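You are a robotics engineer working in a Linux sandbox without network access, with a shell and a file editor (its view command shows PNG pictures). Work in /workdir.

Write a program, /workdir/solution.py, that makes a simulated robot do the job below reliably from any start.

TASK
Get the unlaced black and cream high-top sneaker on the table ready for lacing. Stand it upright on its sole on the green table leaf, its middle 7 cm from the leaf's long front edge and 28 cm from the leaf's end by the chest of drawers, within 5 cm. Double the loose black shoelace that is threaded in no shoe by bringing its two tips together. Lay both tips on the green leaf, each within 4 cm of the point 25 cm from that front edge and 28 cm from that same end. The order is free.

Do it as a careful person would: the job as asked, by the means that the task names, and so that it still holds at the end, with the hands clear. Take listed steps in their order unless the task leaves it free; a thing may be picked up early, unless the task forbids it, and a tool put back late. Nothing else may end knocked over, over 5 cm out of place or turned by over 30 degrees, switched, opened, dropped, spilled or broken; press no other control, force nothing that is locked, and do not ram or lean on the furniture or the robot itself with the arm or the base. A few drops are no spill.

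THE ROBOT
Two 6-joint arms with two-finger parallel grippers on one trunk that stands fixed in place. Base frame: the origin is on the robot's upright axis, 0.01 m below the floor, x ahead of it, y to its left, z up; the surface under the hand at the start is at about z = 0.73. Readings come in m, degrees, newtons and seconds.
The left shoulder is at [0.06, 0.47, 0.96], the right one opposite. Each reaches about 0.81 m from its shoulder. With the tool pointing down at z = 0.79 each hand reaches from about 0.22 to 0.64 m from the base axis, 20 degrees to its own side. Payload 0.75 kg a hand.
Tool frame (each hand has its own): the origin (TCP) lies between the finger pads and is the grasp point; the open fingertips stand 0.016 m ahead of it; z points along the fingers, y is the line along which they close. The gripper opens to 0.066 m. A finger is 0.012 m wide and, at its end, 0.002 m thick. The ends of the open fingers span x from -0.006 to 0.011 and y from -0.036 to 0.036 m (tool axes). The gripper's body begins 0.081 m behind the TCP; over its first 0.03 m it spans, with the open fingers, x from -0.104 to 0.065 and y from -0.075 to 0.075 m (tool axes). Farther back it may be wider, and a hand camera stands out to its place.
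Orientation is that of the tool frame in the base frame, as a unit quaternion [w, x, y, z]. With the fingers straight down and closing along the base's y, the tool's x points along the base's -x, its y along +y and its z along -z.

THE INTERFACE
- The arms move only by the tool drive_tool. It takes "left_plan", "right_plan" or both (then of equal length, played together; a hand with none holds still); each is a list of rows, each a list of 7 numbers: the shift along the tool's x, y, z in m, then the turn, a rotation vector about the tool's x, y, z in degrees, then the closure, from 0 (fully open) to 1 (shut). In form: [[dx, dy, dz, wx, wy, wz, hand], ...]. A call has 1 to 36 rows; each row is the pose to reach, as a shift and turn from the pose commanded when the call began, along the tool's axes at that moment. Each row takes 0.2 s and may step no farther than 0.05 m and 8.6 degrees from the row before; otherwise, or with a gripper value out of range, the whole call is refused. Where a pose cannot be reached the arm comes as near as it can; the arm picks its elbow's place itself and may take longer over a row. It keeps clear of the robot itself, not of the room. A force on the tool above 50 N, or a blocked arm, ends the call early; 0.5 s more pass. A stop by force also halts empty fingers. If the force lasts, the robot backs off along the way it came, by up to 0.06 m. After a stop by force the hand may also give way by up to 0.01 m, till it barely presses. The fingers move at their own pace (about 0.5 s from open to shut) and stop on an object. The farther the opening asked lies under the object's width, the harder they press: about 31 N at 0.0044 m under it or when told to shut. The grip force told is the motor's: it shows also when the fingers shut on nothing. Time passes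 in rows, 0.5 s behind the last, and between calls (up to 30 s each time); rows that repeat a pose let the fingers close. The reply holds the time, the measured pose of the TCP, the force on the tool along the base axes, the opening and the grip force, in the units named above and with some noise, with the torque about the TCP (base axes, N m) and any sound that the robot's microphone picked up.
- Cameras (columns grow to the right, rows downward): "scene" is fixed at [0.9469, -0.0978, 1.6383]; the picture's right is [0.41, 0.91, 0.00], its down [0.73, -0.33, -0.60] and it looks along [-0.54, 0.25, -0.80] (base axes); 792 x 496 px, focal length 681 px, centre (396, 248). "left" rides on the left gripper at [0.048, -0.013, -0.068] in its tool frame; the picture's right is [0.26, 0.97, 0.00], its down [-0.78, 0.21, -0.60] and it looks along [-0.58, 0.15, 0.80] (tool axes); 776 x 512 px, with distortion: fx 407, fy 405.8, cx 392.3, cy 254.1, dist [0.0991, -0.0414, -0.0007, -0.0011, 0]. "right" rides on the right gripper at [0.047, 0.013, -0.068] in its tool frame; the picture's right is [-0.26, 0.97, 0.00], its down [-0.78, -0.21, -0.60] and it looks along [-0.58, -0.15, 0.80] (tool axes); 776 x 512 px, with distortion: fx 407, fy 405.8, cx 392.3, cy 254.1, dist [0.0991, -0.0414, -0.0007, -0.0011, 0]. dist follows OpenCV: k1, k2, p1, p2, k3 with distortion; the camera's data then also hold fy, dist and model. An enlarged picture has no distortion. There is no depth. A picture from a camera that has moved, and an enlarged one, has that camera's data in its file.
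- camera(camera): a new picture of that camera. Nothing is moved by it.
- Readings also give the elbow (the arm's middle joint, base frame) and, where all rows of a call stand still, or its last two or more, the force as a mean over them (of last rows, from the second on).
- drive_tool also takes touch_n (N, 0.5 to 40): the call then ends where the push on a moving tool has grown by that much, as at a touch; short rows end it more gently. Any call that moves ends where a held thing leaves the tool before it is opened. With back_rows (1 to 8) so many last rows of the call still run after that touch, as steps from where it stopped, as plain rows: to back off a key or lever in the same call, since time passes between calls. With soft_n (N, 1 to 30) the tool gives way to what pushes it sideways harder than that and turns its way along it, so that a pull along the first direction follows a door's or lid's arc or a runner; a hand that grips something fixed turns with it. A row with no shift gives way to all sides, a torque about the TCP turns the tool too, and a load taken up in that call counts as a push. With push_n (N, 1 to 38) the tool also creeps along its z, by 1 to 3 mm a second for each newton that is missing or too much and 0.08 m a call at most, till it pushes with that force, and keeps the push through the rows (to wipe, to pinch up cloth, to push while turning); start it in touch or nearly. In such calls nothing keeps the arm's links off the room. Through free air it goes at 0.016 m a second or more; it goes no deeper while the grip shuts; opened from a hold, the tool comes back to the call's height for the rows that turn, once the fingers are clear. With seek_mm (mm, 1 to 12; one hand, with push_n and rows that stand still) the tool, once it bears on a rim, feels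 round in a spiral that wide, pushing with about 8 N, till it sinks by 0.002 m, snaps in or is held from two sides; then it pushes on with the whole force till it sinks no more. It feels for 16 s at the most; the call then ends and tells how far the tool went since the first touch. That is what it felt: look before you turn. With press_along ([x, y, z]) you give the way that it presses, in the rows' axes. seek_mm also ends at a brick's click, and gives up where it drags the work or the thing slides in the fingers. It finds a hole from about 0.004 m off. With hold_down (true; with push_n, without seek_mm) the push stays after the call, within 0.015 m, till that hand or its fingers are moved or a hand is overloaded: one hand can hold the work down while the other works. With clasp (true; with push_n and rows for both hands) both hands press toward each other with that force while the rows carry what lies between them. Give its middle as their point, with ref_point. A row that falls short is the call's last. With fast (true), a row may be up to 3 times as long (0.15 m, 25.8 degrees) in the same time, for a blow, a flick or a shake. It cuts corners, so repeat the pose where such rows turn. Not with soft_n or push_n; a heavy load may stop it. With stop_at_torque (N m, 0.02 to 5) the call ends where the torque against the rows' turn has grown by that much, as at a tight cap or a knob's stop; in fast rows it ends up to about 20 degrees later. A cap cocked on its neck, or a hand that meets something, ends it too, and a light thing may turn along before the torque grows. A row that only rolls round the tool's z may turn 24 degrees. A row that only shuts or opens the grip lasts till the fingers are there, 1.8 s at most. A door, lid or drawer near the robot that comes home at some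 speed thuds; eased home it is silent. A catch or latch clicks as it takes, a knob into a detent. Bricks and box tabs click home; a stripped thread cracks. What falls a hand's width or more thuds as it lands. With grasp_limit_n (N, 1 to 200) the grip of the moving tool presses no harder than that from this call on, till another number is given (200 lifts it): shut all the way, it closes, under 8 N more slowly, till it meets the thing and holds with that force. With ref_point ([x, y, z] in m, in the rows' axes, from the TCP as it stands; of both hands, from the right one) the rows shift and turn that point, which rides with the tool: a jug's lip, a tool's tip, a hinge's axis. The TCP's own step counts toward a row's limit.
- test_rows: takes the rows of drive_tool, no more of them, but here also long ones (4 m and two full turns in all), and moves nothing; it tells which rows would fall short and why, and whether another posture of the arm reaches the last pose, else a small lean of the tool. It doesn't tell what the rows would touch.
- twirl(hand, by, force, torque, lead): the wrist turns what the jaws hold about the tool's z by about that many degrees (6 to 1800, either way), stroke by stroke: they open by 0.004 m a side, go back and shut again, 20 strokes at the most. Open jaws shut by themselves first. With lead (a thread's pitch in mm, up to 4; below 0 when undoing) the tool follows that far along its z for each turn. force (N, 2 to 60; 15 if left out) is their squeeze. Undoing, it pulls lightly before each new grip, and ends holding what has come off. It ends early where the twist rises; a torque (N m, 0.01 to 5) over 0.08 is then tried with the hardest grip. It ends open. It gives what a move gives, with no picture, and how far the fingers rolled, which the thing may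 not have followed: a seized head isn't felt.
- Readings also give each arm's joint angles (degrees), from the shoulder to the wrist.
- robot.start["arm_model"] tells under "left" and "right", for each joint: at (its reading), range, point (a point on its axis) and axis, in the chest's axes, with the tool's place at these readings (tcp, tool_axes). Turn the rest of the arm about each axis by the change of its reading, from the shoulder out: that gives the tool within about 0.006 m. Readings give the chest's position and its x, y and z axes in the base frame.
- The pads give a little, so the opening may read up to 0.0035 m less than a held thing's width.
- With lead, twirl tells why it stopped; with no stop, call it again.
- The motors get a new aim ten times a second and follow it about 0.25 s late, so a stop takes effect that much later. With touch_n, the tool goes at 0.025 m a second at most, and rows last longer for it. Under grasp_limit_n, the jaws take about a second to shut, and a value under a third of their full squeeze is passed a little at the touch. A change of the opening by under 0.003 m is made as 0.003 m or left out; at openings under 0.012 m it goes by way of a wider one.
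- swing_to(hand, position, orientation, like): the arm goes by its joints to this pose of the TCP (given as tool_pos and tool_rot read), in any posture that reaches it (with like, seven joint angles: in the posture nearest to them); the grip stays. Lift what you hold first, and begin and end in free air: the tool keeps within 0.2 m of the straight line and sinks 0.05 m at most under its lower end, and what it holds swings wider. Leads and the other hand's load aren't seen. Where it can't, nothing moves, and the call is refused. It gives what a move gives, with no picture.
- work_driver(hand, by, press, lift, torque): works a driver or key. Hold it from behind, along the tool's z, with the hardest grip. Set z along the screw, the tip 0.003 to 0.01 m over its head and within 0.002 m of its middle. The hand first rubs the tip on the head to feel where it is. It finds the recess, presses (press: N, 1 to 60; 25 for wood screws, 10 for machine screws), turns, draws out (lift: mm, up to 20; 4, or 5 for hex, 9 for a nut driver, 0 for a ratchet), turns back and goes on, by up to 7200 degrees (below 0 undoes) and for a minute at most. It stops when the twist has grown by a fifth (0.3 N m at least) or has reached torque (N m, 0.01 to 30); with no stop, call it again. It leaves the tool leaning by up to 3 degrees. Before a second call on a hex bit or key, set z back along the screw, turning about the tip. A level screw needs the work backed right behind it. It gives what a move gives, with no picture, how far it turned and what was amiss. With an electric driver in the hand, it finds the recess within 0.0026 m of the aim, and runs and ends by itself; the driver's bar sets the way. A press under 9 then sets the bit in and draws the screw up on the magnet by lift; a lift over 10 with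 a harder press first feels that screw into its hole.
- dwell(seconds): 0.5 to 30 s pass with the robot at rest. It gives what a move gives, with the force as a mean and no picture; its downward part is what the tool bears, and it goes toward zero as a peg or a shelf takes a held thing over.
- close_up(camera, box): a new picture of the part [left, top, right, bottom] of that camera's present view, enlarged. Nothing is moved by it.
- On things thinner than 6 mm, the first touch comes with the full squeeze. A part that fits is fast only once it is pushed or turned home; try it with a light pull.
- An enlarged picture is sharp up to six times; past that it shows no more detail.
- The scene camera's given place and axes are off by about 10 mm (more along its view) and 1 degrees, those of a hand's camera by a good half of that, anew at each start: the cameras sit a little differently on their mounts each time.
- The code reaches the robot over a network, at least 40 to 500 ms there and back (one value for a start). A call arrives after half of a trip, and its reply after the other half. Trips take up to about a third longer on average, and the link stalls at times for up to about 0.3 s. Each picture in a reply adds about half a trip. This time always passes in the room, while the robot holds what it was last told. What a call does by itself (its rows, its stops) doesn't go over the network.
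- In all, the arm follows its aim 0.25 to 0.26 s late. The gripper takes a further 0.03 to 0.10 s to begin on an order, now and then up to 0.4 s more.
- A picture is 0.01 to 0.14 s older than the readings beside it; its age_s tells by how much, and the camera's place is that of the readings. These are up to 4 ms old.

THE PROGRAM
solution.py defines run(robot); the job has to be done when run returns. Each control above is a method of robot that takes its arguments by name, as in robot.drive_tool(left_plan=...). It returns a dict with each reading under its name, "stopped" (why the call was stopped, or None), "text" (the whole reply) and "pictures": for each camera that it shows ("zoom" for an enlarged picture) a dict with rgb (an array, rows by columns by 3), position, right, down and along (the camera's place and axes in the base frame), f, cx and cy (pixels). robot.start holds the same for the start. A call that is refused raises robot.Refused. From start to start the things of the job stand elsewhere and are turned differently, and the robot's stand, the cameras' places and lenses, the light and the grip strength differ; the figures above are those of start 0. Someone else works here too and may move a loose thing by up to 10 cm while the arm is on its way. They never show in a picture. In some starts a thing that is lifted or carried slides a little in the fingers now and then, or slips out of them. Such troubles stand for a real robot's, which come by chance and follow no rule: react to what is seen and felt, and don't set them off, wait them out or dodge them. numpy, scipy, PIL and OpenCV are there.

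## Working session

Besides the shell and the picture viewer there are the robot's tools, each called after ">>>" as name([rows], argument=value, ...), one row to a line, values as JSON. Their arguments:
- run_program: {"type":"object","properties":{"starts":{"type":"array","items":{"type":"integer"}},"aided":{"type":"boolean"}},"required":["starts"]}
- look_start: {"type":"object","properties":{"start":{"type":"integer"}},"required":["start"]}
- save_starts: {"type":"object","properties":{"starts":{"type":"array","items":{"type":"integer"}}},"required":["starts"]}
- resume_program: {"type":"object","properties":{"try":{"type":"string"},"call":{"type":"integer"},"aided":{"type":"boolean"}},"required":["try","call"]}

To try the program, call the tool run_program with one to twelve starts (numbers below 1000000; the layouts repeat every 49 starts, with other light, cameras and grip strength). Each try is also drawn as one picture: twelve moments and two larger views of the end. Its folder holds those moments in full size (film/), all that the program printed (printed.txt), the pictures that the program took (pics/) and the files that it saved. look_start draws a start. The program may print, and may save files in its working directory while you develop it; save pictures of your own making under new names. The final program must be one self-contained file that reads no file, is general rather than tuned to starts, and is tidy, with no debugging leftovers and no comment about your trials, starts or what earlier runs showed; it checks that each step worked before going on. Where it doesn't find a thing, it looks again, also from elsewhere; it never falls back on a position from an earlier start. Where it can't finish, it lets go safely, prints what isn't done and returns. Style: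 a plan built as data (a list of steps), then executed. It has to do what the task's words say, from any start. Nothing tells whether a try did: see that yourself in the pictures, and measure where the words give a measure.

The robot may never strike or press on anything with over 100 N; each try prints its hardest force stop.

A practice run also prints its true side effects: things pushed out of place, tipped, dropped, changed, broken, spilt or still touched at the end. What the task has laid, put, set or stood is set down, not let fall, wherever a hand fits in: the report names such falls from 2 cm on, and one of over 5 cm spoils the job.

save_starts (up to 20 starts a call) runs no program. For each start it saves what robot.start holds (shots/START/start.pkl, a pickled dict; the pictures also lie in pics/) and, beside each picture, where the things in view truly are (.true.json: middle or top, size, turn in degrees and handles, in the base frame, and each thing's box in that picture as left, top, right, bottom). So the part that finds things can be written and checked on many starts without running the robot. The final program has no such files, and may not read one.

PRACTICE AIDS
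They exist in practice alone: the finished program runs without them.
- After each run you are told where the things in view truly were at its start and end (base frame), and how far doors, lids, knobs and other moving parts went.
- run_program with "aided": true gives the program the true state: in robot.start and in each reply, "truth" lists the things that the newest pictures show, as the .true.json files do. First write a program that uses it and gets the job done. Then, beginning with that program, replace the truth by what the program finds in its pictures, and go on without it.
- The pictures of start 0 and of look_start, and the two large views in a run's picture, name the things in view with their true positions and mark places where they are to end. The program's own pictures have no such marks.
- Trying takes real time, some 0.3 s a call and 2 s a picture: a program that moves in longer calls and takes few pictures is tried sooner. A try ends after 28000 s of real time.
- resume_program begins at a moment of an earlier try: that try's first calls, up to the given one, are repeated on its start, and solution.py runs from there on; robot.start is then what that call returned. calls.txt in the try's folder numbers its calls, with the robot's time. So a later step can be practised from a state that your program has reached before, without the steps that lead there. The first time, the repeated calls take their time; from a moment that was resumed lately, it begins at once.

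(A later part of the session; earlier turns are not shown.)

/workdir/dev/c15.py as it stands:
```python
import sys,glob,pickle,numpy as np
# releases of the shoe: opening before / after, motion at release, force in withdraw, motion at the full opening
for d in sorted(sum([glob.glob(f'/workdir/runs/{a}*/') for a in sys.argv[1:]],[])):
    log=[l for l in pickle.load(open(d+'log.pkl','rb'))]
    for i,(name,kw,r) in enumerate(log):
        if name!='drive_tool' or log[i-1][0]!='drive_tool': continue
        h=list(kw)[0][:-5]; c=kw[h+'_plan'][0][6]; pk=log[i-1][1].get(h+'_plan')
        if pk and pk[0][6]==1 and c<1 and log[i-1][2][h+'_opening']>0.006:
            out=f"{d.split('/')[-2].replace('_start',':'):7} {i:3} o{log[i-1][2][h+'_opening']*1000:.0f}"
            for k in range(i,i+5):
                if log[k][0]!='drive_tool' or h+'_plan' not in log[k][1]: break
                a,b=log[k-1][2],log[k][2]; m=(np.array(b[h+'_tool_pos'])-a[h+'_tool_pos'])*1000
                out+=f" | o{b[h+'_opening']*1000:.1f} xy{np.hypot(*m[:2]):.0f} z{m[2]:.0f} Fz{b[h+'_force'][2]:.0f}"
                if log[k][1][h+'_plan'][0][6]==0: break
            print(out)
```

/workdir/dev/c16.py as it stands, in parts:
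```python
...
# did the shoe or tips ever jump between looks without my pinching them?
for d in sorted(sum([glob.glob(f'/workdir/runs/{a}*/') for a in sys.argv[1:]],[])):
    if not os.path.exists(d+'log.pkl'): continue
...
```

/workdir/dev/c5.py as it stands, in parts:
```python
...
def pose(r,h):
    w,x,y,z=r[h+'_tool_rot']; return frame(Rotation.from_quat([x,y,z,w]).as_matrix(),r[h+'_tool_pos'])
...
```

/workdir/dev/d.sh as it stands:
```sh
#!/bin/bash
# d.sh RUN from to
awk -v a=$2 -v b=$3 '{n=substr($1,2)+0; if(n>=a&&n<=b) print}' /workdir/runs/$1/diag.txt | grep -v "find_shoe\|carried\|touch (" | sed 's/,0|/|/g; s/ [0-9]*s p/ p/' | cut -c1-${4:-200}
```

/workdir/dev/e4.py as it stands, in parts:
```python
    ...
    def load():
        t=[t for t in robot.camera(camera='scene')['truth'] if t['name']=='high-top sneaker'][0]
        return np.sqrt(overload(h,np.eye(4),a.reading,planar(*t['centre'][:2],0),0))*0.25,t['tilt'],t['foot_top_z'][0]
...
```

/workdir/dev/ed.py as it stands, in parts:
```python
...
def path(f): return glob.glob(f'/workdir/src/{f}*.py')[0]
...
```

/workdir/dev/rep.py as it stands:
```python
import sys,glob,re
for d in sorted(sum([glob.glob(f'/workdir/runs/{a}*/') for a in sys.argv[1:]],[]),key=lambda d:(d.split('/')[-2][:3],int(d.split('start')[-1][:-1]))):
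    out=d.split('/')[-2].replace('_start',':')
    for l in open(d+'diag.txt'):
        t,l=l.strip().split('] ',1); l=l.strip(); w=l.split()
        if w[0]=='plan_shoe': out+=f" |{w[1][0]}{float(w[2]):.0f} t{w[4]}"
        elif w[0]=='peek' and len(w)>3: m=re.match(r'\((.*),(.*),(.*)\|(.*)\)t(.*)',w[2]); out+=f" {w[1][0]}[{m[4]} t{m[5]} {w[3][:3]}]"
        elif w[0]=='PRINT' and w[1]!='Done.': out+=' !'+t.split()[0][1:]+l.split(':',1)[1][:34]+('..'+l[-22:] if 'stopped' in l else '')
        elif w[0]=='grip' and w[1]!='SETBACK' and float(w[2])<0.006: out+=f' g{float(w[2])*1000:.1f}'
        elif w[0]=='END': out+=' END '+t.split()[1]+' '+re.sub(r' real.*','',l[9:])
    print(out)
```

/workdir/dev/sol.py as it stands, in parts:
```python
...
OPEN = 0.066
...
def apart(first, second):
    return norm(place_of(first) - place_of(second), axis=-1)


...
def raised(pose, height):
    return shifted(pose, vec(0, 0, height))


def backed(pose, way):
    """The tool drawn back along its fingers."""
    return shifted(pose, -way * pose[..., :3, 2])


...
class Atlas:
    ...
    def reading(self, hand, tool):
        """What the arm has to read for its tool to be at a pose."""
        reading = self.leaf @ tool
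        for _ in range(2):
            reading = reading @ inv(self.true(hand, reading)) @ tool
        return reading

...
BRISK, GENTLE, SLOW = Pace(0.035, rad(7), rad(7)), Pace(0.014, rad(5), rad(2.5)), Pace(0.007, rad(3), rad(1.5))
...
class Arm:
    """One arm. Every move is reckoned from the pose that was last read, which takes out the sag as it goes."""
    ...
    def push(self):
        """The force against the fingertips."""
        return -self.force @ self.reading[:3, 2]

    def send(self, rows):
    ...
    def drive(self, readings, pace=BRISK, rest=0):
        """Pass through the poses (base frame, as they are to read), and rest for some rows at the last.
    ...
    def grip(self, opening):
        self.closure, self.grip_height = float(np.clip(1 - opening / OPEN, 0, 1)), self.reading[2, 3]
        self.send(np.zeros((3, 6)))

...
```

```bash
cd /workdir/dev; python3 rep.py 031 | cut -c1-220; python3 c15.py 031_start4900 031_start58821 031_start29411; ./d.sh 031_start4900 0 70 150; ./d.sh 031_start4900 100 170 150; ./d.sh 031_start58821 0 100 170; cat c8.py
```

```text
031:4900 |l1 t5 p[-14 t2 o25] c[-91 t3 o24] g1.6 g1.6 !115 the left hand was stopped: stoppe..he held thing left the END 275s (75,270,75|-90)t0 tips (258,291,1|175) (254,272,1|83)
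031:9805 |l9 t30 p[-167 t1 o16] f[-166 t1 o16] f[-179 t1 o16] |r2 t13 p[-177 t1 o12] c[96 t9 o12] g1.5 g1.5 END 361s (70,281,76|97)t0 tips (250,281,2|-159) (257,268,2|55)
031:14706 |r9 t24 p[-95 t0 o15] f[-90 t4 o14] f[-71 t3 o14] |l2 t5 p[-77 t3 o26] c[-87 t3 o26] g1.8 g1.8 g1.8 END 338s (91,277,75|-89)t0 tips (246,291,1|-174) (252,279,1|32)
031:19608 |r6 t8 p[85 t3 o26] f[85 t1 o25] f[101 t2 o25] |l2 t19 p[103 t1 o14] c[98 t7 o13] g0.0 !102 the aglet is not between the fing g1.6 g1.8 END 333s (64,260,75|97)t0 tips (245,282,1|-135) (257,272,1|56)
031:24509 |r9 t24 p[-57 t0 o16] f[-56 t1 o15] f[-40 t2 o15] |l0 t5 p[-43 t1 o27] c[-94 t2 o26] g2.1 g1.7 g2.1 END 373s (65,284,76|-96)t0 tips (259,268,2|-53) (243,259,2|175)
031:29411 |r26 t49 p[177 t1 o18] f[176 t1 o18] f[-167 t3 o18] |l1 t5 p[-174 t0 o27] c[-95 t3 o25] g1.6 g1.6 END 353s (73,276,75|-94)t0 tips (245,285,1|175) (244,268,1|154)
031:34312 |l10 t18 p[-128 t1 o15] f[-126 t3 o14] f[-147 t3 o14] |r3 t8 p[-149 t1 o11] c[86 t6 o9.] g1.8 g1.8 END 328s (78,273,76|84)t0 tips (261,295,2|149) (251,274,2|113)
031:39213 |r4 t24 p[51 t1 o15] c[88 t4 o15] g1.8 g1.8 END 241s (84,277,76|86)t0 tips (251,293,1|-153) (254,273,1|178)
031:44114 |l3 t12 p[-14 t4 o33] c[-92 t6 o30] g1.6 g1.6 END 260s (73,275,76|-94)t0 tips (238,282,2|-69) (249,273,2|-109)
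031:49015 |r4 t12 p[79 t2 o14] c[82 t9 o13] g1.9 g1.9 END 274s (100,275,76|79)t0 tips (262,280,2|166) (247,274,2|124)
031:53918 |r14 t13 p[119 t5 o19] f[121 t16 o12] f[142 t19 o11] |l7 t19 p[116 t0 o12] c[-96 t12 o11] g1.7 g1.7 END 299s (66,287,75|-98)t0 tips (254,284,1|-122) (245,265,1|150)
031:58821 |l2 t13 p[-84 t2 o21] c[-78 t43 o15] !45 the left hand was stopped: stoppe.. the held thing left t !89 the sneaker is not to be seen upr !122 the sneaker is not to be seen upr !162 the sneaker is not to be seen
031:29411  35 o18 | o48.4 xy0 z0 Fz-1 | o48.4 xy19 z-9 Fz-6 | o60.5 xy1 z1 Fz-7 | o60.5 xy35 z58 Fz-4 | o66.1 xy0 z-0 Fz2
031:29411  78 o25 | o55.3 xy0 z0 Fz2 | o55.3 xy4 z19 Fz-9 | o66.1 xy1 z1 Fz-9
031:4900  42 o24 | o50.5 xy6 z3 Fz18 | o54.3 xy5 z7 Fz-15 | o65.9 xy0 z0 Fz-15
[14 p4] stock shoe (334,321|-13) true (335,323,75|-12)t0 leads (274,124|129)1.9 (287,535|74)0.7 true (287,538,1|75)t2 (277,125,1|130)t2
[14 p4] plan_shoe left 0.8 (212,351,113|-103) 5 -> (76,406,113|-180) 5
[25 p6] grip left 0.0257 (214,354,112|-104) [ 9. -9. 13.]
[25 p6]    peek pinch (331,326,78|-14)t2 o25.7
[56 p10] stock shoe (72,272|-90) true (75,270,75|-90)t0 leads (274,124|131)1.8 (287,536|75)1.0 true (287,538,1|75)t2 (277,125,1|130)t3
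[56 p10] plan_tip right 2.5 (276,122,17|146) 8 -> (249,259,15|106) 30
[58 p11]   tips (275,123|125)0.74/22 true (287,538,1|75)t2 (277,125,1|130)t3
[58 p11] plan_tip right 2.4 (276,121,17|140) 8 -> (248,259,15|98) 30
[69 p11] grip right 0.0016 (281,126,15|139) [-14. -16.   4.]
[103 p13] grip left 0.0016 (287,529,14|73) [-12.   4.  17.]
[115 p13] drive SETBACK the left hand was stopped: stopped in row 1 (left hand): the held thin
[115 p13] touch_down SETBACK the left hand was stopped: stopped in row 1 (left hand): the held thin
[115 p13] PRINT lay the other tip beside it: the left hand was stopped: stopped in row 1 (left hand): the held thing left the 
[128 p17] stock shoe (72,271|-90) true (75,270,75|-90)t0 leads (257,291|173)3.6 true (258,291,1|175)t0 (254,272,1|83)t2
[128 p17] plan_tip left 0.0 (262,290,16|173) 0 -> (259,291,16|171) 0
[132 p18]   tips (257,293|175)0.90/23 (251,273|85)0.83/8 true (258,291,1|175)t0 (254,272,1|83)t2
[132 p18] plan_tip left 0.0 (262,293,16|175) 0 -> (259,291,16|174) 0
[132 p18] plan_tip left 0.0 (252,271,16|-95) 0 -> (252,271,16|-95) 0
[134 p19]   tips (256,291|178)0.61/35 (251,271|82)0.61/27 true (258,291,1|175)t0 (254,272,1|83)t2
[134 p19] sorted goal (254,292|174) laid (251,271|82) (256,291|178) leads
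[143 p23] stock shoe (72,271|-90) true (75,270,75|-90)t0 leads (257,290|175)3.5 true (258,291,1|175)t0 (254,272,1|83)t2
[144 p23] PRINT Done.
[145 p24] END shoe (75,270,75|-90)t0 tips (258,291,1|175) (254,272,1|83) real 360 cpu 32
[14 p4] stock shoe (350,289|-84) true (347,288,76|-84)t0 leads (280,438|-139)1.1 (285,19|-162)1.0 true (278,435,2|-140)t0 (280,19,2|-162)t1
[14 p4] plan_shoe left 2.3 (339,415,113|5) 13 -> (83,406,113|3) 13
[28 p6] grip left 0.0218 (336,405,117|5) [-2.  2.  9.]
[28 p6]    peek pinch (344,291,78|-84)t2 o21.8
[45 p6] drive SETBACK the left hand was stopped: stopped in row 1 (left hand): the held thin
[45 p6] touch_down SETBACK the left hand was stopped: stopped in row 1 (left hand): the held thin
[45 p6] PRINT stand the sneaker at its place: the left hand was stopped: stopped in row 1 (left hand): the held thing left t
[61 p10] stock shoe None true (177,281,48|-73)t90 leads (280,433|-139)1.4 (291,194|-80)1.3 (284,19|-161)1.0 (291,247|-79)0.8 true (278,435,2|-140)t0 (280,19,2|-162)t1
[89 p18] stock shoe None true (177,281,48|-73)t90 leads (279,429|-139)2.3 (291,198|-79)1.9 (284,19|-162)1.7 (290,275|-69)1.4 true (278,435,2|-140)t0 (280,19,2|-162)t1
[89 p18] PRINT stand the sneaker at its place: the sneaker is not to be seen upright on the table
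[99 p22] stock shoe None true (177,281,48|-73)t90 leads (291,196|-79)1.6 (278,436|-137)1.4 (213,427|108)1.1 (283,19|-160)1.0 true (278,435,2|-140)t0 (280,19,2|-162)t1
from c5 import *
run=sys.argv[1]; log=pickle.load(open(f'/workdir/runs/{run}/log.pkl','rb'))
for rg in sys.argv[2:]:
    a,b=map(int,rg.split('-'))
    for k in range(a,b+1):
        n,kw,r=log[k]
        if n!='drive_tool': continue
        h=[x for x in kw if x.endswith('_plan')][0][:-5]; T=pose(r,h); F=np.array(r[h+'_force']); o=unit(to_wrist(h,T)*[1,1,0]); j=k-1
        while h+'_tool_pos' not in log[j][2]: j-=1
        T0=pose(log[j][2],h); row=np.array(kw[h+'_plan'][-1]); want=joints(h,T0@frame(turn(rad(row[3:6])),row[:3]))-joints(h,T0)
        print(k,len(kw[h+'_plan']),'d',np.degrees(want)[1:3],'q',np.degrees(joints(h,T)),f"z {T[2,3]*1000:.0f} Fr {F@o:.0f} Ft {F@np.cross([0,0,1],o):.0f} Fz {F[2]:.0f}",np.array(r[h+'_wrist_torque']),f"o{r[h+'_opening']*1000:.1f}",(r['stopped'] or '')[8:17],(r['stopped'] or '')[32:50])
```

```bash
cd /workdir/dev; python3 c8.py 031_start4900 19-26 35-48; echo; python3 c8.py 031_start58821 22-50; grep peek ../runs/031_start58821/diag.txt; ls ../runs/031_start4900/film ../runs/031_start58821/film | tr '\n' ' '; grep -n "" ../runs/031_start4900/calls.txt | sed -n 42,52p
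```

```text
19 3 d [0. 0.] q [ -40.4   40.3   65.1   -5.4   78.  -121.2] z 915 Fr 8 Ft -1 Fz -3 [-0.1 -0.3  0.1] o50.0  
20 3 d [2.9 2.2] q [ -40.8   41.    67.1   -5.5   74.6 -122.7] z 899 Fr 4 Ft 0 Fz 6 [ 0.3  0.2 -0.1] o50.0  
21 3 d [1.  1.8] q [ -41.    42.1   68.9   -5.6   71.9 -122.6] z 880 Fr 4 Ft 1 Fz 5 [ 0.3  0.2 -0.1] o50.0  
22 2 d [0.7 1.4] q [ -41.    42.9   70.3   -5.5   69.8 -123.1] z 867 Fr 5 Ft 1 Fz 4 [ 0.2  0.2 -0. ] o50.0  
23 2 d [0.8 1.1] q [ -41.3   43.2   71.4   -5.7   67.9 -123.2] z 859 Fr 5 Ft -1 Fz 8 [ 0.3  0.2 -0.1] o50.0  
24 2 d [1.1 0.8] q [ -41.3   44.6   71.6   -5.4   66.7 -123.1] z 846 Fr 5 Ft -2 Fz 8 [ 0.3  0.2 -0.1] o50.0  
25 3 d [0. 0.] q [ -41.    44.7   71.7   -5.5   66.4 -123.1] z 845 Fr 13 Ft -1 Fz 13 [ 0.6  0.  -0. ] o25.7  
26 6 d [-5.3 -1.1] q [ -40.9   43.1   71.5   -5.5   70.3 -123.2] z 860 Fr -1 Ft -0 Fz -15 [-0.1  0.1 -0. ] o24.6  
35 3 d [-1.6  2.3] q [-54.7  21.1 103.4   0.4  58.5 -63.3] z 876 Fr 18 Ft 1 Fz -8 [0.7 0.3 0.1] o24.3  
36 3 d [2.9 0.4] q [-54.6  21.6 103.8   0.5  56.6 -63.4] z 871 Fr 2 Ft -1 Fz 2 [ 0.8  0.2 -0.1] o24.3  
37 2 d [1.7 0.3] q [-54.5  23.1 104.1   0.3  55.4 -63.5] z 860 Fr 3 Ft -1 Fz 3 [ 0.8  0.2 -0. ] o24.3  
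38 2 d [1.2 0.6] q [-54.6  24.4 104.7   0.5  54.  -63.7] z 850 Fr 4 Ft 1 Fz 2 [0.7 0.3 0. ] o24.0  
39 1 d [0.6 0.3] q [-54.5  25.1 104.7   0.4  53.4 -63.5] z 845 Fr 3 Ft 1 Fz 3 [0.7 0.3 0. ] o24.0  
40 1 d [0.5 0.5] q [-54.6  24.9 105.    0.5  53.  -63.7] z 845 Fr 6 Ft -1 Fz 21 [1.7 0.3 0.1] o24.0  
41 1 d [-0.6 -0.2] q [-54.6  24.9 105.    0.5  53.  -63.7] z 845 Fr 2 Ft 0 Fz 9 [ 0.6 -0.3  0.1] o24.0  
42 3 d [0. 0.] q [-54.1  24.3 105.2   0.9  54.2 -63.1] z 848 Fr -14 Ft 5 Fz 18 [-1.5 -0.4 -0.1] o50.5  
43 3 d [-3.2 -2.3] q [-54.8  23.8 104.3   0.7  55.5 -63.5] z 855 Fr -1 Ft 2 Fz -15 [ 0.3 -0.2 -0.1] o54.3  
44 3 d [0. 0.] q [-54.9  23.8 104.3   0.7  55.6 -63.8] z 855 Fr 1 Ft 1 Fz -15 [ 0.6 -0.  -0.1] o65.9  
45 6 d [-6.7 -6.7] q [-54.9  16.5  97.7   0.5  68.2 -63.7] z 931 Fr -1 Ft -0 Fz -9 [-0.2 -0.3  0. ] o65.9  
46 3 d [0. 0.] q [-54.9  16.4  97.7   0.5  68.2 -63.7] z 931 Fr -0 Ft -0 Fz -11 [-0.2 -0.3  0. ] o65.9  
47 20 d [ -9.1 -26.2] q [ -49.9    7.9   70.9    2.6   66.3 -159. ] z 1158 Fr 1 Ft -0 Fz -7 [ 0.2  0.2 -0. ] o65.9  
48 4 d [-0.2 -1. ] q [ -49.5    7.6   69.7    2.8   65.5 -164.7] z 1170 Fr 1 Ft -1 Fz -8 [ 0.2  0.1 -0. ] o65.9  

22 3 d [0. 0.] q [-42.   44.1  60.7  12.3  71.4 126.9] z 908 Fr 10 Ft 1 Fz -5 [-0.3 -0.1 -0. ] o50.0  
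23 3 d [4.1 0.3] q [-41.6  46.   60.7  12.4  69.4 126.6] z 891 Fr 2 Ft -1 Fz 5 [0.3 0.3 0. ] o50.0  
24 3 d [1.3 1. ] q [-41.3  47.4  61.6  12.4  67.1 126.3] z 874 Fr 2 Ft -1 Fz 6 [0.2 0.3 0.1] o50.0  
25 2 d [1.1 0.8] q [-41.   48.5  62.3  12.9  65.  125.8] z 861 Fr 3 Ft -1 Fz 5 [0.2 0.3 0.1] o50.0  
26 2 d [1.  0.5] q [-40.4  49.3  62.9  12.7  63.5 126.1] z 851 Fr 3 Ft -0 Fz 7 [0.2 0.2 0.1] o50.0  
27 2 d [1.1 0.1] q [-40.4  49.8  63.   13.3  62.5 125.4] z 846 Fr -10 Ft 1 Fz 9 [-0.3  0.5  0.2] o50.0  
28 3 d [0. 0.] q [-40.6  49.9  63.1  13.2  62.1 126.2] z 845 Fr -2 Ft -0 Fz 9 [0.5 0.3 0.2] o21.8  
29 6 d [-5.3 -1.1] q [-40.6  48.6  62.8  12.9  65.6 127.2] z 857 Fr 0 Ft -0 Fz -14 [ 0.2 -0.2 -0.1] o21.4  
30 3 d [-1.8 -0. ] q [-40.6  46.8  62.6  12.9  65.9 127.5] z 875 Fr 11 Ft 1 Fz -10 [0.5 0.2 0. ] o21.4  
31 2 d [ 3.  -0.6] q [-39.5  46.9  62.1  12.3  66.  128.2] z 876 Fr -21 Ft 0 Fz -5 [ 0.3 -0.2 -0.1] o21.4  
32 4 d [-4.5  6.2] q [-40.8  45.   67.6  12.4  64.  126.9] z 865 Fr 24 Ft 0 Fz -8 [0.7 0.3 0. ] o21.4  
33 4 d [-6.1  9.7] q [-44.7  38.9  77.2  13.9  60.5 121.8] z 871 Fr 21 Ft 1 Fz -8 [0.7 0.4 0.1] o21.4  
34 4 d [-4.8  8.3] q [-48.9  34.   85.7  15.   57.8 116.3] z 870 Fr 20 Ft 0 Fz -9 [0.8 0.3 0.1] o21.4  
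35 4 d [-4.2  6.8] q [-52.9  29.2  91.8  15.   56.9 111.1] z 877 Fr 17 Ft 2 Fz -1 [0.3 0.2 0.3] o15.6  
36 4 d [-3.2  6.5] q [-58.3  24.6  98.2  15.7  55.4 107. ] z 881 Fr 14 Ft 2 Fz 5 [ 0.5 -0.1  0.2] o16.0  
37 4 d [-1.7  4.9] q [-64.8  22.8 103.2  15.   55.  101.4] z 870 Fr 14 Ft 1 Fz 2 [ 0.3 -0.1 -0.1] o15.0  
38 3 d [-1.2  1.8] q [-67.5  22.3 105.1  15.4  55.4  97.8] z 866 Fr 15 Ft 1 Fz -5 [-0.2 -0.2 -0.2] o15.0  
39 3 d [2.5 1. ] q [-68.1  22.2 105.8  15.2  53.6  96.6] z 863 Fr 1 Ft -8 Fz 24 [ 0.8 -0.1 -0.1] o15.0  
40 2 d [1.6 0.4] q [-67.4  24.  106.4  16.2  51.1  96.4] z 850 Fr 3 Ft -5 Fz 12 [ 0.4 -0.1  0. ] o15.3  
41 1 d [0.7 0.2] q [-67.3  25.  106.7  16.3  50.8  96.5] z 843 Fr 1 Ft -6 Fz 11 [ 0.3 -0.1 -0.1] o15.0  
42 1 d [0.6 0.3] q [-67.3  25.7 107.1  16.3  49.8  95.7] z 837 Fr 2 Ft -5 Fz 12 [ 0.6 -0.1 -0.1] o15.0  
43 1 d [0.7 0.2] q [-67.4  26.6 107.1  16.8  48.9  95.3] z 831 Fr -4 Ft -3 Fz 9 [ 0.5 -0.1 -0.1] o15.0  
44 1 d [0.6 0.3] q [-67.4  27.4 107.3  17.2  47.6  94.6] z 826 Fr 2 Ft -5 Fz 9 [ 0.6 -0.  -0. ] o14.6  
45 1 d [0.6 0.4] q [-67.2  28.3 107.7  17.3  46.7  93.5] z 819 Fr 2 Ft -2 Fz -1 [ 0.1 -0.   0. ] o0.0 in row 1  e held thing left 
46 3 d [0. 0.] q [-67.3  28.3 107.7  17.8  46.8  93. ] z 819 Fr -3 Ft 1 Fz -0 [-0.1  0.1  0. ] o29.9  
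47 3 d [-3.  -1.3] q [-67.8  26.7 106.7  16.8  49.8  94.1] z 832 Fr -2 Ft 0 Fz -10 [-0.4 -0.1 -0.1] o29.9  
48 3 d [0. 0.] q [-68.   26.6 106.6  16.8  49.9  94.1] z 833 Fr -1 Ft 1 Fz -9 [-0.4 -0.1 -0.1] o42.2  
49 6 d [-7.9 -5.2] q [-69.6  18.6 101.7  14.5  62.7  96.2] z 904 Fr -1 Ft 2 Fz -9 [-0.3 -0.1 -0.1] o42.2  
50 3 d [0. 0.] q [-69.5  18.4 101.7  14.   62.8  96.9] z 905 Fr 3 Ft 1 Fz -6 [0.  0.1 0. ] o66.0  
[28 61s p6]    peek pinch (344,291,78|-84)t2 o21.8
[38 75s p6]    peek carried (155,303,94|-78)t43 o15.0
../runs/031_start4900/film: 00_0s.png 01_22s.png 02_43s.png 03_61s.png 04_75s.png 05_96s.png 06_120s.png 07_141s.png 08_171s.png 09_213s.png 10_254s.png 11_275s.png  ../runs/031_start58821/film: 00_0s.png 01_46s.png 02_67s.png 03_101s.png 04_128s.png 05_188s.png 06_241s.png 07_351s.png 08_439s.png 09_621s.png 10_738s.png 11_818s.png 42:42 74.9 s drive_tool
43:43 75.7 s drive_tool
44:44 77.2 s drive_tool
45:45 78.5 s drive_tool
46:46 79.9 s drive_tool
47:47 81.8 s drive_tool
48:48 83.1 s drive_tool
49:49 87.7 s drive_tool
50:50 89.2 s drive_tool
51:51 89.3 s camera
52:52 92.0 s drive_tool
```

```bash
cd /workdir/dev; cat > c17.py <<'E'
from c5 import *
import glob
# each hold of the shoe: openings on the way, torque (tool axes) before/after opening and after the first rise
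for d in sorted(sum([glob.glob(f'/workdir/runs/{a}*/') for a in sys.argv[1:]],[])):
    log=pickle.load(open(d+'log.pkl','rb')); os_=[]
    for i,(name,kw,r) in enumerate(log):
        if name!='drive_tool': continue
        h=list(kw)[0][:-5]; c=kw[h+'_plan'][0][6]
        if c==1: os_.append(r[h+'_opening']*1000)
        elif os_:
            if os_[0]>6:
                tq=lambda k:np.array(log[k][2][h+'_wrist_torque'])@pose(log[k][2],h)[:3,0]
                dd=np.diff(os_); big=[(k,round(x,1)) for k,x in enumerate(dd) if abs(x)>1.2]
                if big or abs(tq(i))>0.45: print(d.split('/')[-2].replace('_start',':'),f"n{len(os_)} o{os_[0]:.0f}>{os_[-1]:.0f}",*[f'{k}:{x}' for k,x in big],f"| tq {tq(i-1):.1f} {tq(i):.1f} {tq(i+1):.1f}")
            os_=[]
E
python3 c17.py 026 028 029 030 031
```

```text
026:11 n8 o21>18 1:-1.3 | tq -0.5 -0.1 0.1
026:12 n7 o14>11 0:-3.3 | tq 0.5 -0.2 -0.4
026:12 n15 o12>14 0:4.2 | tq -0.0 0.1 -0.0
026:14 n16 o36>32 0:-3.6 | tq -1.2 -0.6 0.3
026:32 n5 o14>11 0:-1.5 | tq -0.7 0.2 0.4
026:6 n16 o33>26 12:-5.7 | tq -0.4 -0.1 0.3
026:6 n16 o26>26 | tq -0.8 0.8 0.4
028:16 n7 o24>22 0:-1.9 | tq 0.4 -0.0 0.0
028:16 n17 o25>23 0:-1.3 | tq -0.3 0.3 0.3
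028:19 n8 o20>17 2:-2.3 | tq 0.2 -0.3 0.4
028:20 n9 o18>14 0:-2.3 | tq 0.2 -0.1 -0.2
028:20 n18 o28>23 0:-4.9 | tq 0.6 0.2 -0.2
028:22 n3 o29>0 0:-6.4 1:-22.4 | tq -0.1 -0.0 0.2
028:26 n17 o29>26 0:-2.7 | tq -0.3 -0.1 0.3
028:27 n7 o23>0 5:-22.1 | tq 0.1 0.1 0.0
028:32 n14 o13>15 6:3.4 | tq -0.6 0.1 -0.2
029:16 n8 o25>23 0:-2.0 | tq 0.3 -0.1 -0.1
029:30 n8 o17>13 0:-3.0 | tq -0.4 -0.1 0.2
029:30 n18 o32>24 0:-7.4 | tq -1.2 0.4 0.3
029:31 n17 o27>22 0:-5.7 | tq 0.7 0.3 -0.3
029:37 n18 o27>26 | tq -1.4 0.8 -0.3
029:38 n17 o33>26 0:-7.0 | tq -1.3 0.0 0.3
029:40 n8 o30>21 0:-6.2 2:-1.8 | tq -0.2 0.2 0.1
029:44 n16 o30>24 0:-3.2 3:-2.7 | tq -1.2 -0.3 0.3
030:10006 n14 o12>14 0:2.7 | tq -0.5 0.1 -0.2
030:1030 n8 o17>14 0:-1.7 | tq -0.8 -0.2 -0.2
030:1030 n17 o28>23 0:-3.7 | tq -0.7 -0.2 0.2
030:11042 n7 o17>14 0:-2.3 | tq -0.3 -0.3 -0.2
030:11042 n16 o22>20 0:-2.6 | tq 0.6 0.1 0.1
030:3013 n16 o32>27 0:-4.6 | tq -0.4 -0.0 0.4
030:37 n17 o26>23 0:-2.5 | tq -0.8 -0.3 0.3
030:4053 n8 o16>15 0:-1.3 | tq 0.8 0.5 -0.4
030:5045 n6 o15>11 0:-4.0 | tq 0.5 0.1 -0.3
030:6026 n17 o23>20 9:-2.7 | tq -0.7 -0.4 0.3
031:29411 n16 o28>25 0:-1.9 | tq -0.8 -0.2 0.4
031:34312 n5 o15>14 | tq 0.3 0.5 -0.4
031:34312 n17 o12>10 0:-1.8 | tq 0.3 0.1 -0.0
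031:4900 n17 o26>24 | tq -0.6 1.5 -0.2
031:53918 n7 o19>12 0:-7.0 | tq 0.2 0.4 0.4
031:58821 n18 o22>0 6:-5.8 16:-14.6 | tq 0.1 -0.1 -0.4
```

```bash
cd /workdir/dev; cat > x0.py <<'E'
import sys; sys.path.insert(0,'/workdir/dev')
from sol import *
np.set_printoptions(precision=1,suppress=True,linewidth=200)
class X:
    def __init__(s,robot,hand):
        s.r=robot; s.Refused=robot.Refused; s.start={**robot.start,**robot.camera(camera=hand)}; s.h=hand; s.arm=Arm(s,hand); s.last=s.start
    def drive_tool(s,**k): s.last=s.r.drive_tool(**k); return s.last
    def camera(s,**k): return s.r.camera(**k)
    def shoe(s):
        return [t for t in s.r.camera(camera='scene')['truth'] if t['name']=='high-top sneaker'][0]
    def say(s,tag):
        t=s.shoe(); a=s.arm; R=a.reading[:3,:3]
        print(tag,f"o{a.opening*1000:.0f} z{a.reading[2,3]*1000:.0f} F",(a.force@R).round(),'T',np.array(s.last[s.h+'_wrist_torque'])@R,'shoe',[round(1000*c) for c in t['centre']],t['yaw'],t['tilt'])
E
cat > ../solution.py <<'E'
import sys; sys.path.insert(0,'/workdir/dev')
from x0 import *
def run(robot):
    x=X(robot,'left'); a=x.arm; a.closure=1.0; x.say('start')
    a.grip(0.054); x.say('open')
    a.drive([backed(a.reading,0.018)],GENTLE); x.say('up')
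    a.grip(OPEN); x.say('open')
    robot.camera(camera='left')
    for i in range(4): robot.dwell(seconds=2); a.send(np.zeros((1,6))); x.say('wait')
    for i in range(4): a.drive([backed(a.reading,0.008)],GENTLE); x.say('up')
E
```

```text
(no output)
```

>>> resume_program(try="031_start4900", call=43, aided=true)

```text
start 4900: the program ran to its end; ended at 101 s after 29 calls; force stops 0; side effects: none; picture: runs/032_start4900/film.png
truly, at the start (base frame, m): high-top sneaker middle [0.531, 0.126, 0.805], turned -8.0 degrees; table front leaf top [0.327, 0.387, 0.73], turned -86.0 degrees; lace tip middle [0.468, 0.337, 0.731], turned 79.0 degrees; lace tip middle [0.487, -0.075, 0.731], turned 134.0 degrees; left-foot high-top tongue middle [0.534, 0.125, 0.818], turned to -0.6 degrees (shut -14.0, open 5.0); brass wire brush middle [0.606, 0.428, 0.743], turned 15.0 degrees; brass wire brush middle [0.611, 0.41, 0.734], turned 12.0 degrees; shoelace middle [0.682, 0.176, 0.731]; steel wire brush middle [0.607, 0.445, 0.734], turned 14.0 degrees; scrubbing brush middle [0.602, 0.471, 0.747], turned 13.0 degrees; toothbrush middle [0.576, 0.516, 0.768], turned 14.0 degrees
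truly, at the end (base frame, m): high-top sneaker middle [0.273, 0.066, 0.805], turned -87.0 degrees; table front leaf top [0.327, 0.387, 0.73], turned -86.0 degrees; lace tip middle [0.468, 0.337, 0.731], turned 79.0 degrees; lace tip middle [0.487, -0.075, 0.731], turned 134.0 degrees; left-foot high-top tongue middle [0.274, 0.063, 0.817], turned to -1.4 degrees (shut -14.0, open 5.0); brass wire brush middle [0.611, 0.41, 0.734], turned 12.0 degrees; shoelace middle [0.682, 0.176, 0.731]; brass wire brush middle [0.606, 0.428, 0.743], turned 15.0 degrees
truly, parts that move: left-foot high-top tongue turns from -14 (shut) to 5 (open) degrees: -0.6 at the start, -1.4 to -0.6 on the way, -1.4 at the end
start o24 z845 F [-0. -1. -9.] T [-0.6 -0.4 -0.1] shoe [276, 69, 812] -86.0 3
open o54 z845 F [ 0.  2. -3.] T [-0.1 -0.1  0.1] shoe [275, 66, 806] -87.0 1
up o54 z855 F [ 1. -0. 11.] T [ 0.3 -0.1 -0. ] shoe [273, 66, 805] -87.0 0
open o66 z855 F [ 1.  1. 10.] T [ 0.3 -0.2 -0. ] shoe [273, 66, 805] -87.0 0
wait o66 z856 F [1. 0. 9.] T [ 0.2 -0.2  0. ] shoe [273, 66, 805] -87.0 0
wait o66 z856 F [-0. -0. 10.] T [ 0.3 -0.2  0.1] shoe [273, 66, 805] -87.0 0
wait o66 z856 F [ 0. -1.  9.] T [ 0.2 -0.2  0. ] shoe [273, 66, 805] -87.0 0
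wait o66 z856 F [ 0. -1. 11.] T [ 0.2 -0.2  0. ] shoe [273, 66, 805] -87.0 0
up o66 z862 F [ 1.  1. 10.] T [ 0.3 -0.2  0. ] shoe [273, 66, 805] -87.0 0
up o66 z870 F [ 0.  2. 10.] T [ 0.3 -0.2  0. ] shoe [273, 66, 805] -87.0 0
up o66 z879 F [0. 1. 9.] T [ 0.2 -0.2  0. ] shoe [273, 66, 805] -87.0 0
up o66 z887 F [ 1.  1. 10.] T [ 0.3 -0.2  0. ] shoe [273, 66, 805] -87.0 0
```

```bash
cd /workdir/dev; cat > ../solution.py <<'E'
import sys; sys.path.insert(0,'/workdir/dev')
from x0 import *
def run(robot):
    x=X(robot,'left'); a=x.arm; a.closure=1-0.054/OPEN; x.say('start')
    a.drive([backed(a.reading,0.018)],GENTLE); x.say('up')
    a.grip(OPEN); x.say('open')
    robot.camera(camera='left')
    for i in range(3): robot.dwell(seconds=2); a.send(np.zeros((1,6))); x.say('wait')
    for i in range(4): a.drive([backed(a.reading,0.008)],GENTLE); x.say('up')
    robot.camera(camera='left')
E
```

```text
(no output)
```

>>> resume_program(try="031_start4900", call=44, aided=true)

```text
start 4900: the program ran to its end; ended at 97 s after 25 calls; force stops 0; side effects: none; picture: runs/033_start4900/film.png
truly, at the start (base frame, m): high-top sneaker middle [0.531, 0.126, 0.805], turned -8.0 degrees; table front leaf top [0.327, 0.387, 0.73], turned -86.0 degrees; lace tip middle [0.468, 0.337, 0.731], turned 79.0 degrees; lace tip middle [0.487, -0.075, 0.731], turned 134.0 degrees; left-foot high-top tongue middle [0.534, 0.125, 0.818], turned to -0.6 degrees (shut -14.0, open 5.0); brass wire brush middle [0.606, 0.428, 0.743], turned 15.0 degrees; brass wire brush middle [0.611, 0.41, 0.734], turned 12.0 degrees; shoelace middle [0.682, 0.176, 0.731]; steel wire brush middle [0.607, 0.445, 0.734], turned 14.0 degrees; scrubbing brush middle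 [0.602, 0.471, 0.747], turned 13.0 degrees; toothbrush middle [0.576, 0.516, 0.768], turned 14.0 degrees
truly, at the end (base frame, m): high-top sneaker middle [0.271, 0.058, 0.805], turned -88.0 degrees; table front leaf top [0.327, 0.387, 0.73], turned -86.0 degrees; lace tip middle [0.468, 0.337, 0.731], turned 79.0 degrees; lace tip middle [0.487, -0.075, 0.731], turned 134.0 degrees; left-foot high-top tongue middle [0.271, 0.055, 0.816], turned to -2.2 degrees (shut -14.0, open 5.0); brass wire brush middle [0.611, 0.41, 0.734], turned 12.0 degrees; shoelace middle [0.682, 0.176, 0.731]; brass wire brush middle [0.606, 0.428, 0.743], turned 15.0 degrees
truly, parts that move: left-foot high-top tongue turns from -14 (shut) to 5 (open) degrees: -0.6 at the start, -2.2 to -0.6 on the way, -2.2 at the end
start o50 z848 F [  2.  15. -17.] T [ 1.5 -0.2  0.1] shoe [277, 65, 808] -87.0 3
up o54 z851 F [-0.  3. 14.] T [-0.2 -0.2  0. ] shoe [273, 61, 810] -86.0 3
open o66 z856 F [-1. -1.  7.] T [-0.2  0.   0.1] shoe [271, 58, 805] -88.0 0
wait o66 z856 F [-1. -1.  8.] T [-0.2  0.   0. ] shoe [271, 58, 805] -88.0 0
wait o66 z856 F [-1. -1.  9.] T [-0.2  0.   0. ] shoe [271, 58, 805] -88.0 0
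wait o66 z856 F [-1. -0.  8.] T [-0.2  0.  -0. ] shoe [271, 58, 805] -88.0 0
up o66 z863 F [-1.  1. 10.] T [ 0.3 -0.2  0.1] shoe [271, 58, 805] -88.0 0
up o66 z871 F [-1.  1. 10.] T [ 0.3 -0.2  0.1] shoe [271, 58, 805] -88.0 0
up o66 z878 F [-0.  0. 10.] T [ 0.3 -0.2  0.1] shoe [271, 58, 805] -88.0 0
up o66 z887 F [ 0.  0. 10.] T [ 0.3 -0.2  0.1] shoe [271, 58, 805] -88.0 0
```

```bash
cd /workdir/dev; cat > ../solution.py <<'E'
import sys; sys.path.insert(0,'/workdir/dev')
from x0 import *
def run(robot):
    h='left' if robot.start['left_opening']<0.06 else 'right'
    x=X(robot,h); a=x.arm; a.closure=1-0.05/OPEN; top=a.reading; z0=x.shoe()['centre'][2]
    tq=lambda:(np.array(x.last[h+'_wrist_torque'])@a.reading[:3,0])
    def go(T):
        for _ in range(3):
            a.drive([T],SLOW)
            if apart(T,a.reading)<0.003: break
    for d in (0.034,0.038,0.042,0.046,0.050,0.056):
        p=backed(top,-d); go(backed(p,0.012)); go(p); f=a.push(); a.grip(0); o=a.opening; z=a.reading[2,3]; s0=x.shoe()
        go(raised(p,0.03)); o1=a.opening; s1=x.shoe(); robot.dwell(seconds=12); a.send(np.zeros((1,6))); s2=x.shoe(); o2=a.opening
        go(raised(p,0.01)); go(p); t0=tq(); a.grip(0.052); t1=tq(); a.grip(OPEN); t2=tq(); go(top); a.grip(0.05)
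        print(f"d{d*1000:.0f} z{(z-z0)*1000+75:.0f} push{f:.0f} o{o*1000:.0f}>{o1*1000:.0f}>{o2*1000:.0f}",*[f"({(s['centre'][2]-z0)*1000:.0f} t{s['tilt']})" for s in (s0,s1,s2)],f"tq {t0:.1f} {t1:.1f} {t2:.1f}")
E
```

```text
(no output)
```

>>> resume_program(try="031_start4900", call=20, aided=true)

```text
start 4900: the program ran to its end; ended at 277 s after 116 calls; force stops 0; side effects: none; picture: runs/034_start4900/film.png
truly, at the start (base frame, m): high-top sneaker middle [0.531, 0.126, 0.805], turned -8.0 degrees; table front leaf top [0.327, 0.387, 0.73], turned -86.0 degrees; lace tip middle [0.468, 0.337, 0.731], turned 79.0 degrees; lace tip middle [0.487, -0.075, 0.731], turned 134.0 degrees; left-foot high-top tongue middle [0.534, 0.125, 0.818], turned to -0.6 degrees (shut -14.0, open 5.0); brass wire brush middle [0.606, 0.428, 0.743], turned 15.0 degrees; brass wire brush middle [0.611, 0.41, 0.734], turned 12.0 degrees; shoelace middle [0.682, 0.176, 0.731]; steel wire brush middle [0.607, 0.445, 0.734], turned 14.0 degrees; scrubbing brush middle [0.602, 0.471, 0.747], turned 13.0 degrees; toothbrush middle [0.576, 0.516, 0.768], turned 14.0 degrees
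truly, at the end (base frame, m): high-top sneaker middle [0.527, 0.127, 0.805], turned -10.0 degrees; table front leaf top [0.327, 0.387, 0.73], turned -86.0 degrees; lace tip middle [0.468, 0.337, 0.731], turned 79.0 degrees; lace tip middle [0.487, -0.075, 0.731], turned 134.0 degrees; left-foot high-top tongue middle [0.529, 0.127, 0.816], turned to -2.8 degrees (shut -14.0, open 5.0); shoelace middle [0.682, 0.176, 0.731]; brass wire brush middle [0.611, 0.41, 0.734], turned 12.0 degrees; shoe wax tin middle [0.754, 0.122, 0.738], turned -76.0 degrees; brass wire brush middle [0.606, 0.428, 0.743], turned 15.0 degrees; steel wire brush middle [0.607, 0.445, 0.734], turned 14.0 degrees; tin lid middle [0.756, 0.039, 0.735], turned -86.0 degrees; scrubbing brush middle [0.602, 0.471, 0.747], turned 13.0 degrees; toothbrush middle [0.576, 0.516, 0.768], turned 14.0 degrees
truly, parts that move: left-foot high-top tongue turns from -14 (shut) to 5 (open) degrees: -0.6 at the start, -2.8 to -0.6 on the way, -2.8 at the end
d34 z134 push6 o18>18>18 (5 t2) (36 t2) (38 t2) tq -0.8 0.1 -0.1
d38 z131 push6 o18>18>18 (6 t3) (37 t3) (37 t3) tq -0.8 -0.1 -0.1
d42 z127 push7 o19>19>19 (6 t3) (37 t3) (37 t3) tq -0.7 -0.0 -0.1
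d46 z124 push6 o21>21>20 (4 t2) (37 t2) (38 t3) tq -0.8 -0.4 -0.3
d50 z119 push6 o23>21>20 (3 t1) (38 t4) (40 t5) tq -0.9 -0.2 -0.4
d56 z113 push8 o28>28>26 (3 t2) (33 t1) (36 t2) tq -0.7 0.2 0.0
```

```bash
cd /workdir/dev; ./d.sh 031_start53918 0 80 130; ./d.sh 030_start11042 0 60 130;  python3 c8.py 031_start53918 25-38 | cut -c1-130
```

```text
[14 p4] stock shoe (345,293|126) true (344,293,75|125)t0 leads (256,499|-167)1.4 (219,128|-147)1.2 true (256,500,1|-165)t0 (222,12
[14 p4] plan_shoe right 13.8 (371,213,122|127) 13 -> (211,356,122|147) 13
[25 p6] grip right 0.0192 (369,219,123|124) [-19. -13.   6.]
[25 p6]    peek pinch (360,300,79|119)t5 o19.2
[26 p6] flex 3 [10.  6. -6.] 15.0
[26 p6]    peek flex (363,312,118|121)t16 o12.2
[31 p6] flex 2 [ -8. -14.  -1.] 22.0
[31 p6]    peek flex (176,440,87|142)t19 o11.8
[46 p10] stock shoe (196,440|119) true (196,439,75|119)t0 leads (220,123|-145)1.7 true (256,500,1|-165)t0 (222,125,1|-148)t6
[46 p10] plan_shoe left 6.6 (203,360,122|-70) 19 -> (107,353,122|81) 19
[57 p12] grip left 0.0127 (200,358,122|-70) [-15.  16.   1.]
[57 p12]    peek pinch (196,437,75|116)t0 o12.7
[14 p4] stock shoe (422,285|86) true (420,283,75|86)t0 leads (238,515|-44)2.4 (226,162|-91)1.9 (293,475|-92)0.7 true (239,514,1|-4
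[14 p4] plan_shoe left 13.9 (386,206,125|-107) 36 -> (96,204,125|-131) 36
[26 p6] grip left 0.0169 (386,203,125|-105) [-35.  21.   3.]
[26 p6]    peek pinch (424,279,75|80)t0 o16.9
[27 p6] flex -1 [-16.   9. -10.] 17.0
[27 p6]    peek flex (438,260,96|71)t11 o14.6
[32 p6] flex 10 [ 14. -28.   7.] 26.0
[32 p6]    peek flex (162,231,87|45)t12 o14.1
[46 p10] stock shoe (164,216|39) true (163,217,75|38)t0 leads (238,514|-42)2.3 (226,162|-91)0.2 true (238,513,1|-42)t5 (225,160,1|
[46 p10] plan_shoe right 0.6 (69,133,113|129) 5 -> (78,154,113|180) 5
[58 p12] grip right 0.0223 (70,137,114|128) [-3. -0.  9.]
[58 p12]    peek pinch (164,213,79|37)t2 o22.3
25 3 d [0. 0.] q [32.3 71.4 21.2  3.  78.9 92. ] z 847 Fr -23 Ft -1 Fz 6 [-0.7  0.7  0.2] o19.2  
26 9 d [-2.9 -5.9] q [32.3 71.2 15.2  2.9 84.5 92.5] z 880 Fr 12 Ft -0 Fz -6 [-0.4  0.1  0. ] o12.2  
27 20 d [ 0.1 -0. ] q [48.9 71.5 17.1  2.2 83.6 92.5] z 867 Fr 8 Ft -1 Fz -12 [-0.5 -0.1 -0. ] o12.2  
28 4 d [0.  0.1] q [52.4 71.5 16.9  2.1 83.7 92.5] z 867 Fr 12 Ft -1 Fz -11 [-0.4  0.1 -0. ] o12.2  
29 8 d [2.7 4.6] q [52.4 71.6 20.1  2.1 79.9 92.5] z 850 Fr -39 Ft -1 Fz -4 [0.1 0.  0. ] o12.0  
30 2 d [-0.4  1.1] q [52.4 71.4 20.7  2.  79.  92.3] z 849 Fr 12 Ft -1 Fz 5 [-0.7  0.3  0.1] o11.9  
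31 2 d [-0.6  1. ] q [52.1 71.2 21.8  2.1 78.  92.2] z 845 Fr -16 Ft -3 Fz -1 [-0.1  0.2  0.1] o11.8  
32 3 d [0. 0.] q [52.1 71.  22.2  2.  77.6 92.2] z 845 Fr 21 Ft 1 Fz 2 [-0.3  0.3  0.1] o41.9  
33 5 d [-7.3  8.7] q [52.2 65.6 30.3  2.2 75.4 92.2] z 858 Fr 39 Ft -1 Fz -2 [-0.4  0.2 -0. ] o41.9  
34 3 d [0. 0.] q [52.2 65.3 30.6  2.3 75.3 92.3] z 860 Fr 39 Ft -0 Fz -0 [-0.4  0.1 -0. ] o54.0  
35 6 d [-6.8 -1.1] q [52.1 58.2 31.1  2.3 81.3 92.2] z 928 Fr -4 Ft -0 Fz -10 [ 0.3 -0.3  0. ] o53.9  
36 3 d [0. 0.] q [52.1 58.2 30.9  2.3 81.4 92.2] z 929 Fr -4 Ft -1 Fz -9 [ 0.3 -0.2  0. ] o65.9  
37 20 d [-50.2  40. ] q [ 50.    6.6  70.4  -3.3  65.3 165. ] z 1173 Fr 15 Ft 1 Fz 11 [-0.2  0.3  0.1] o65.9  
38 3 d [ 0. -0.] q [ 50.    6.5  70.6  -3.4  65.2 165.3] z 1173 Fr 16 Ft 1 Fz 10 [-0.3  0.3  0.1] o65.9  
```

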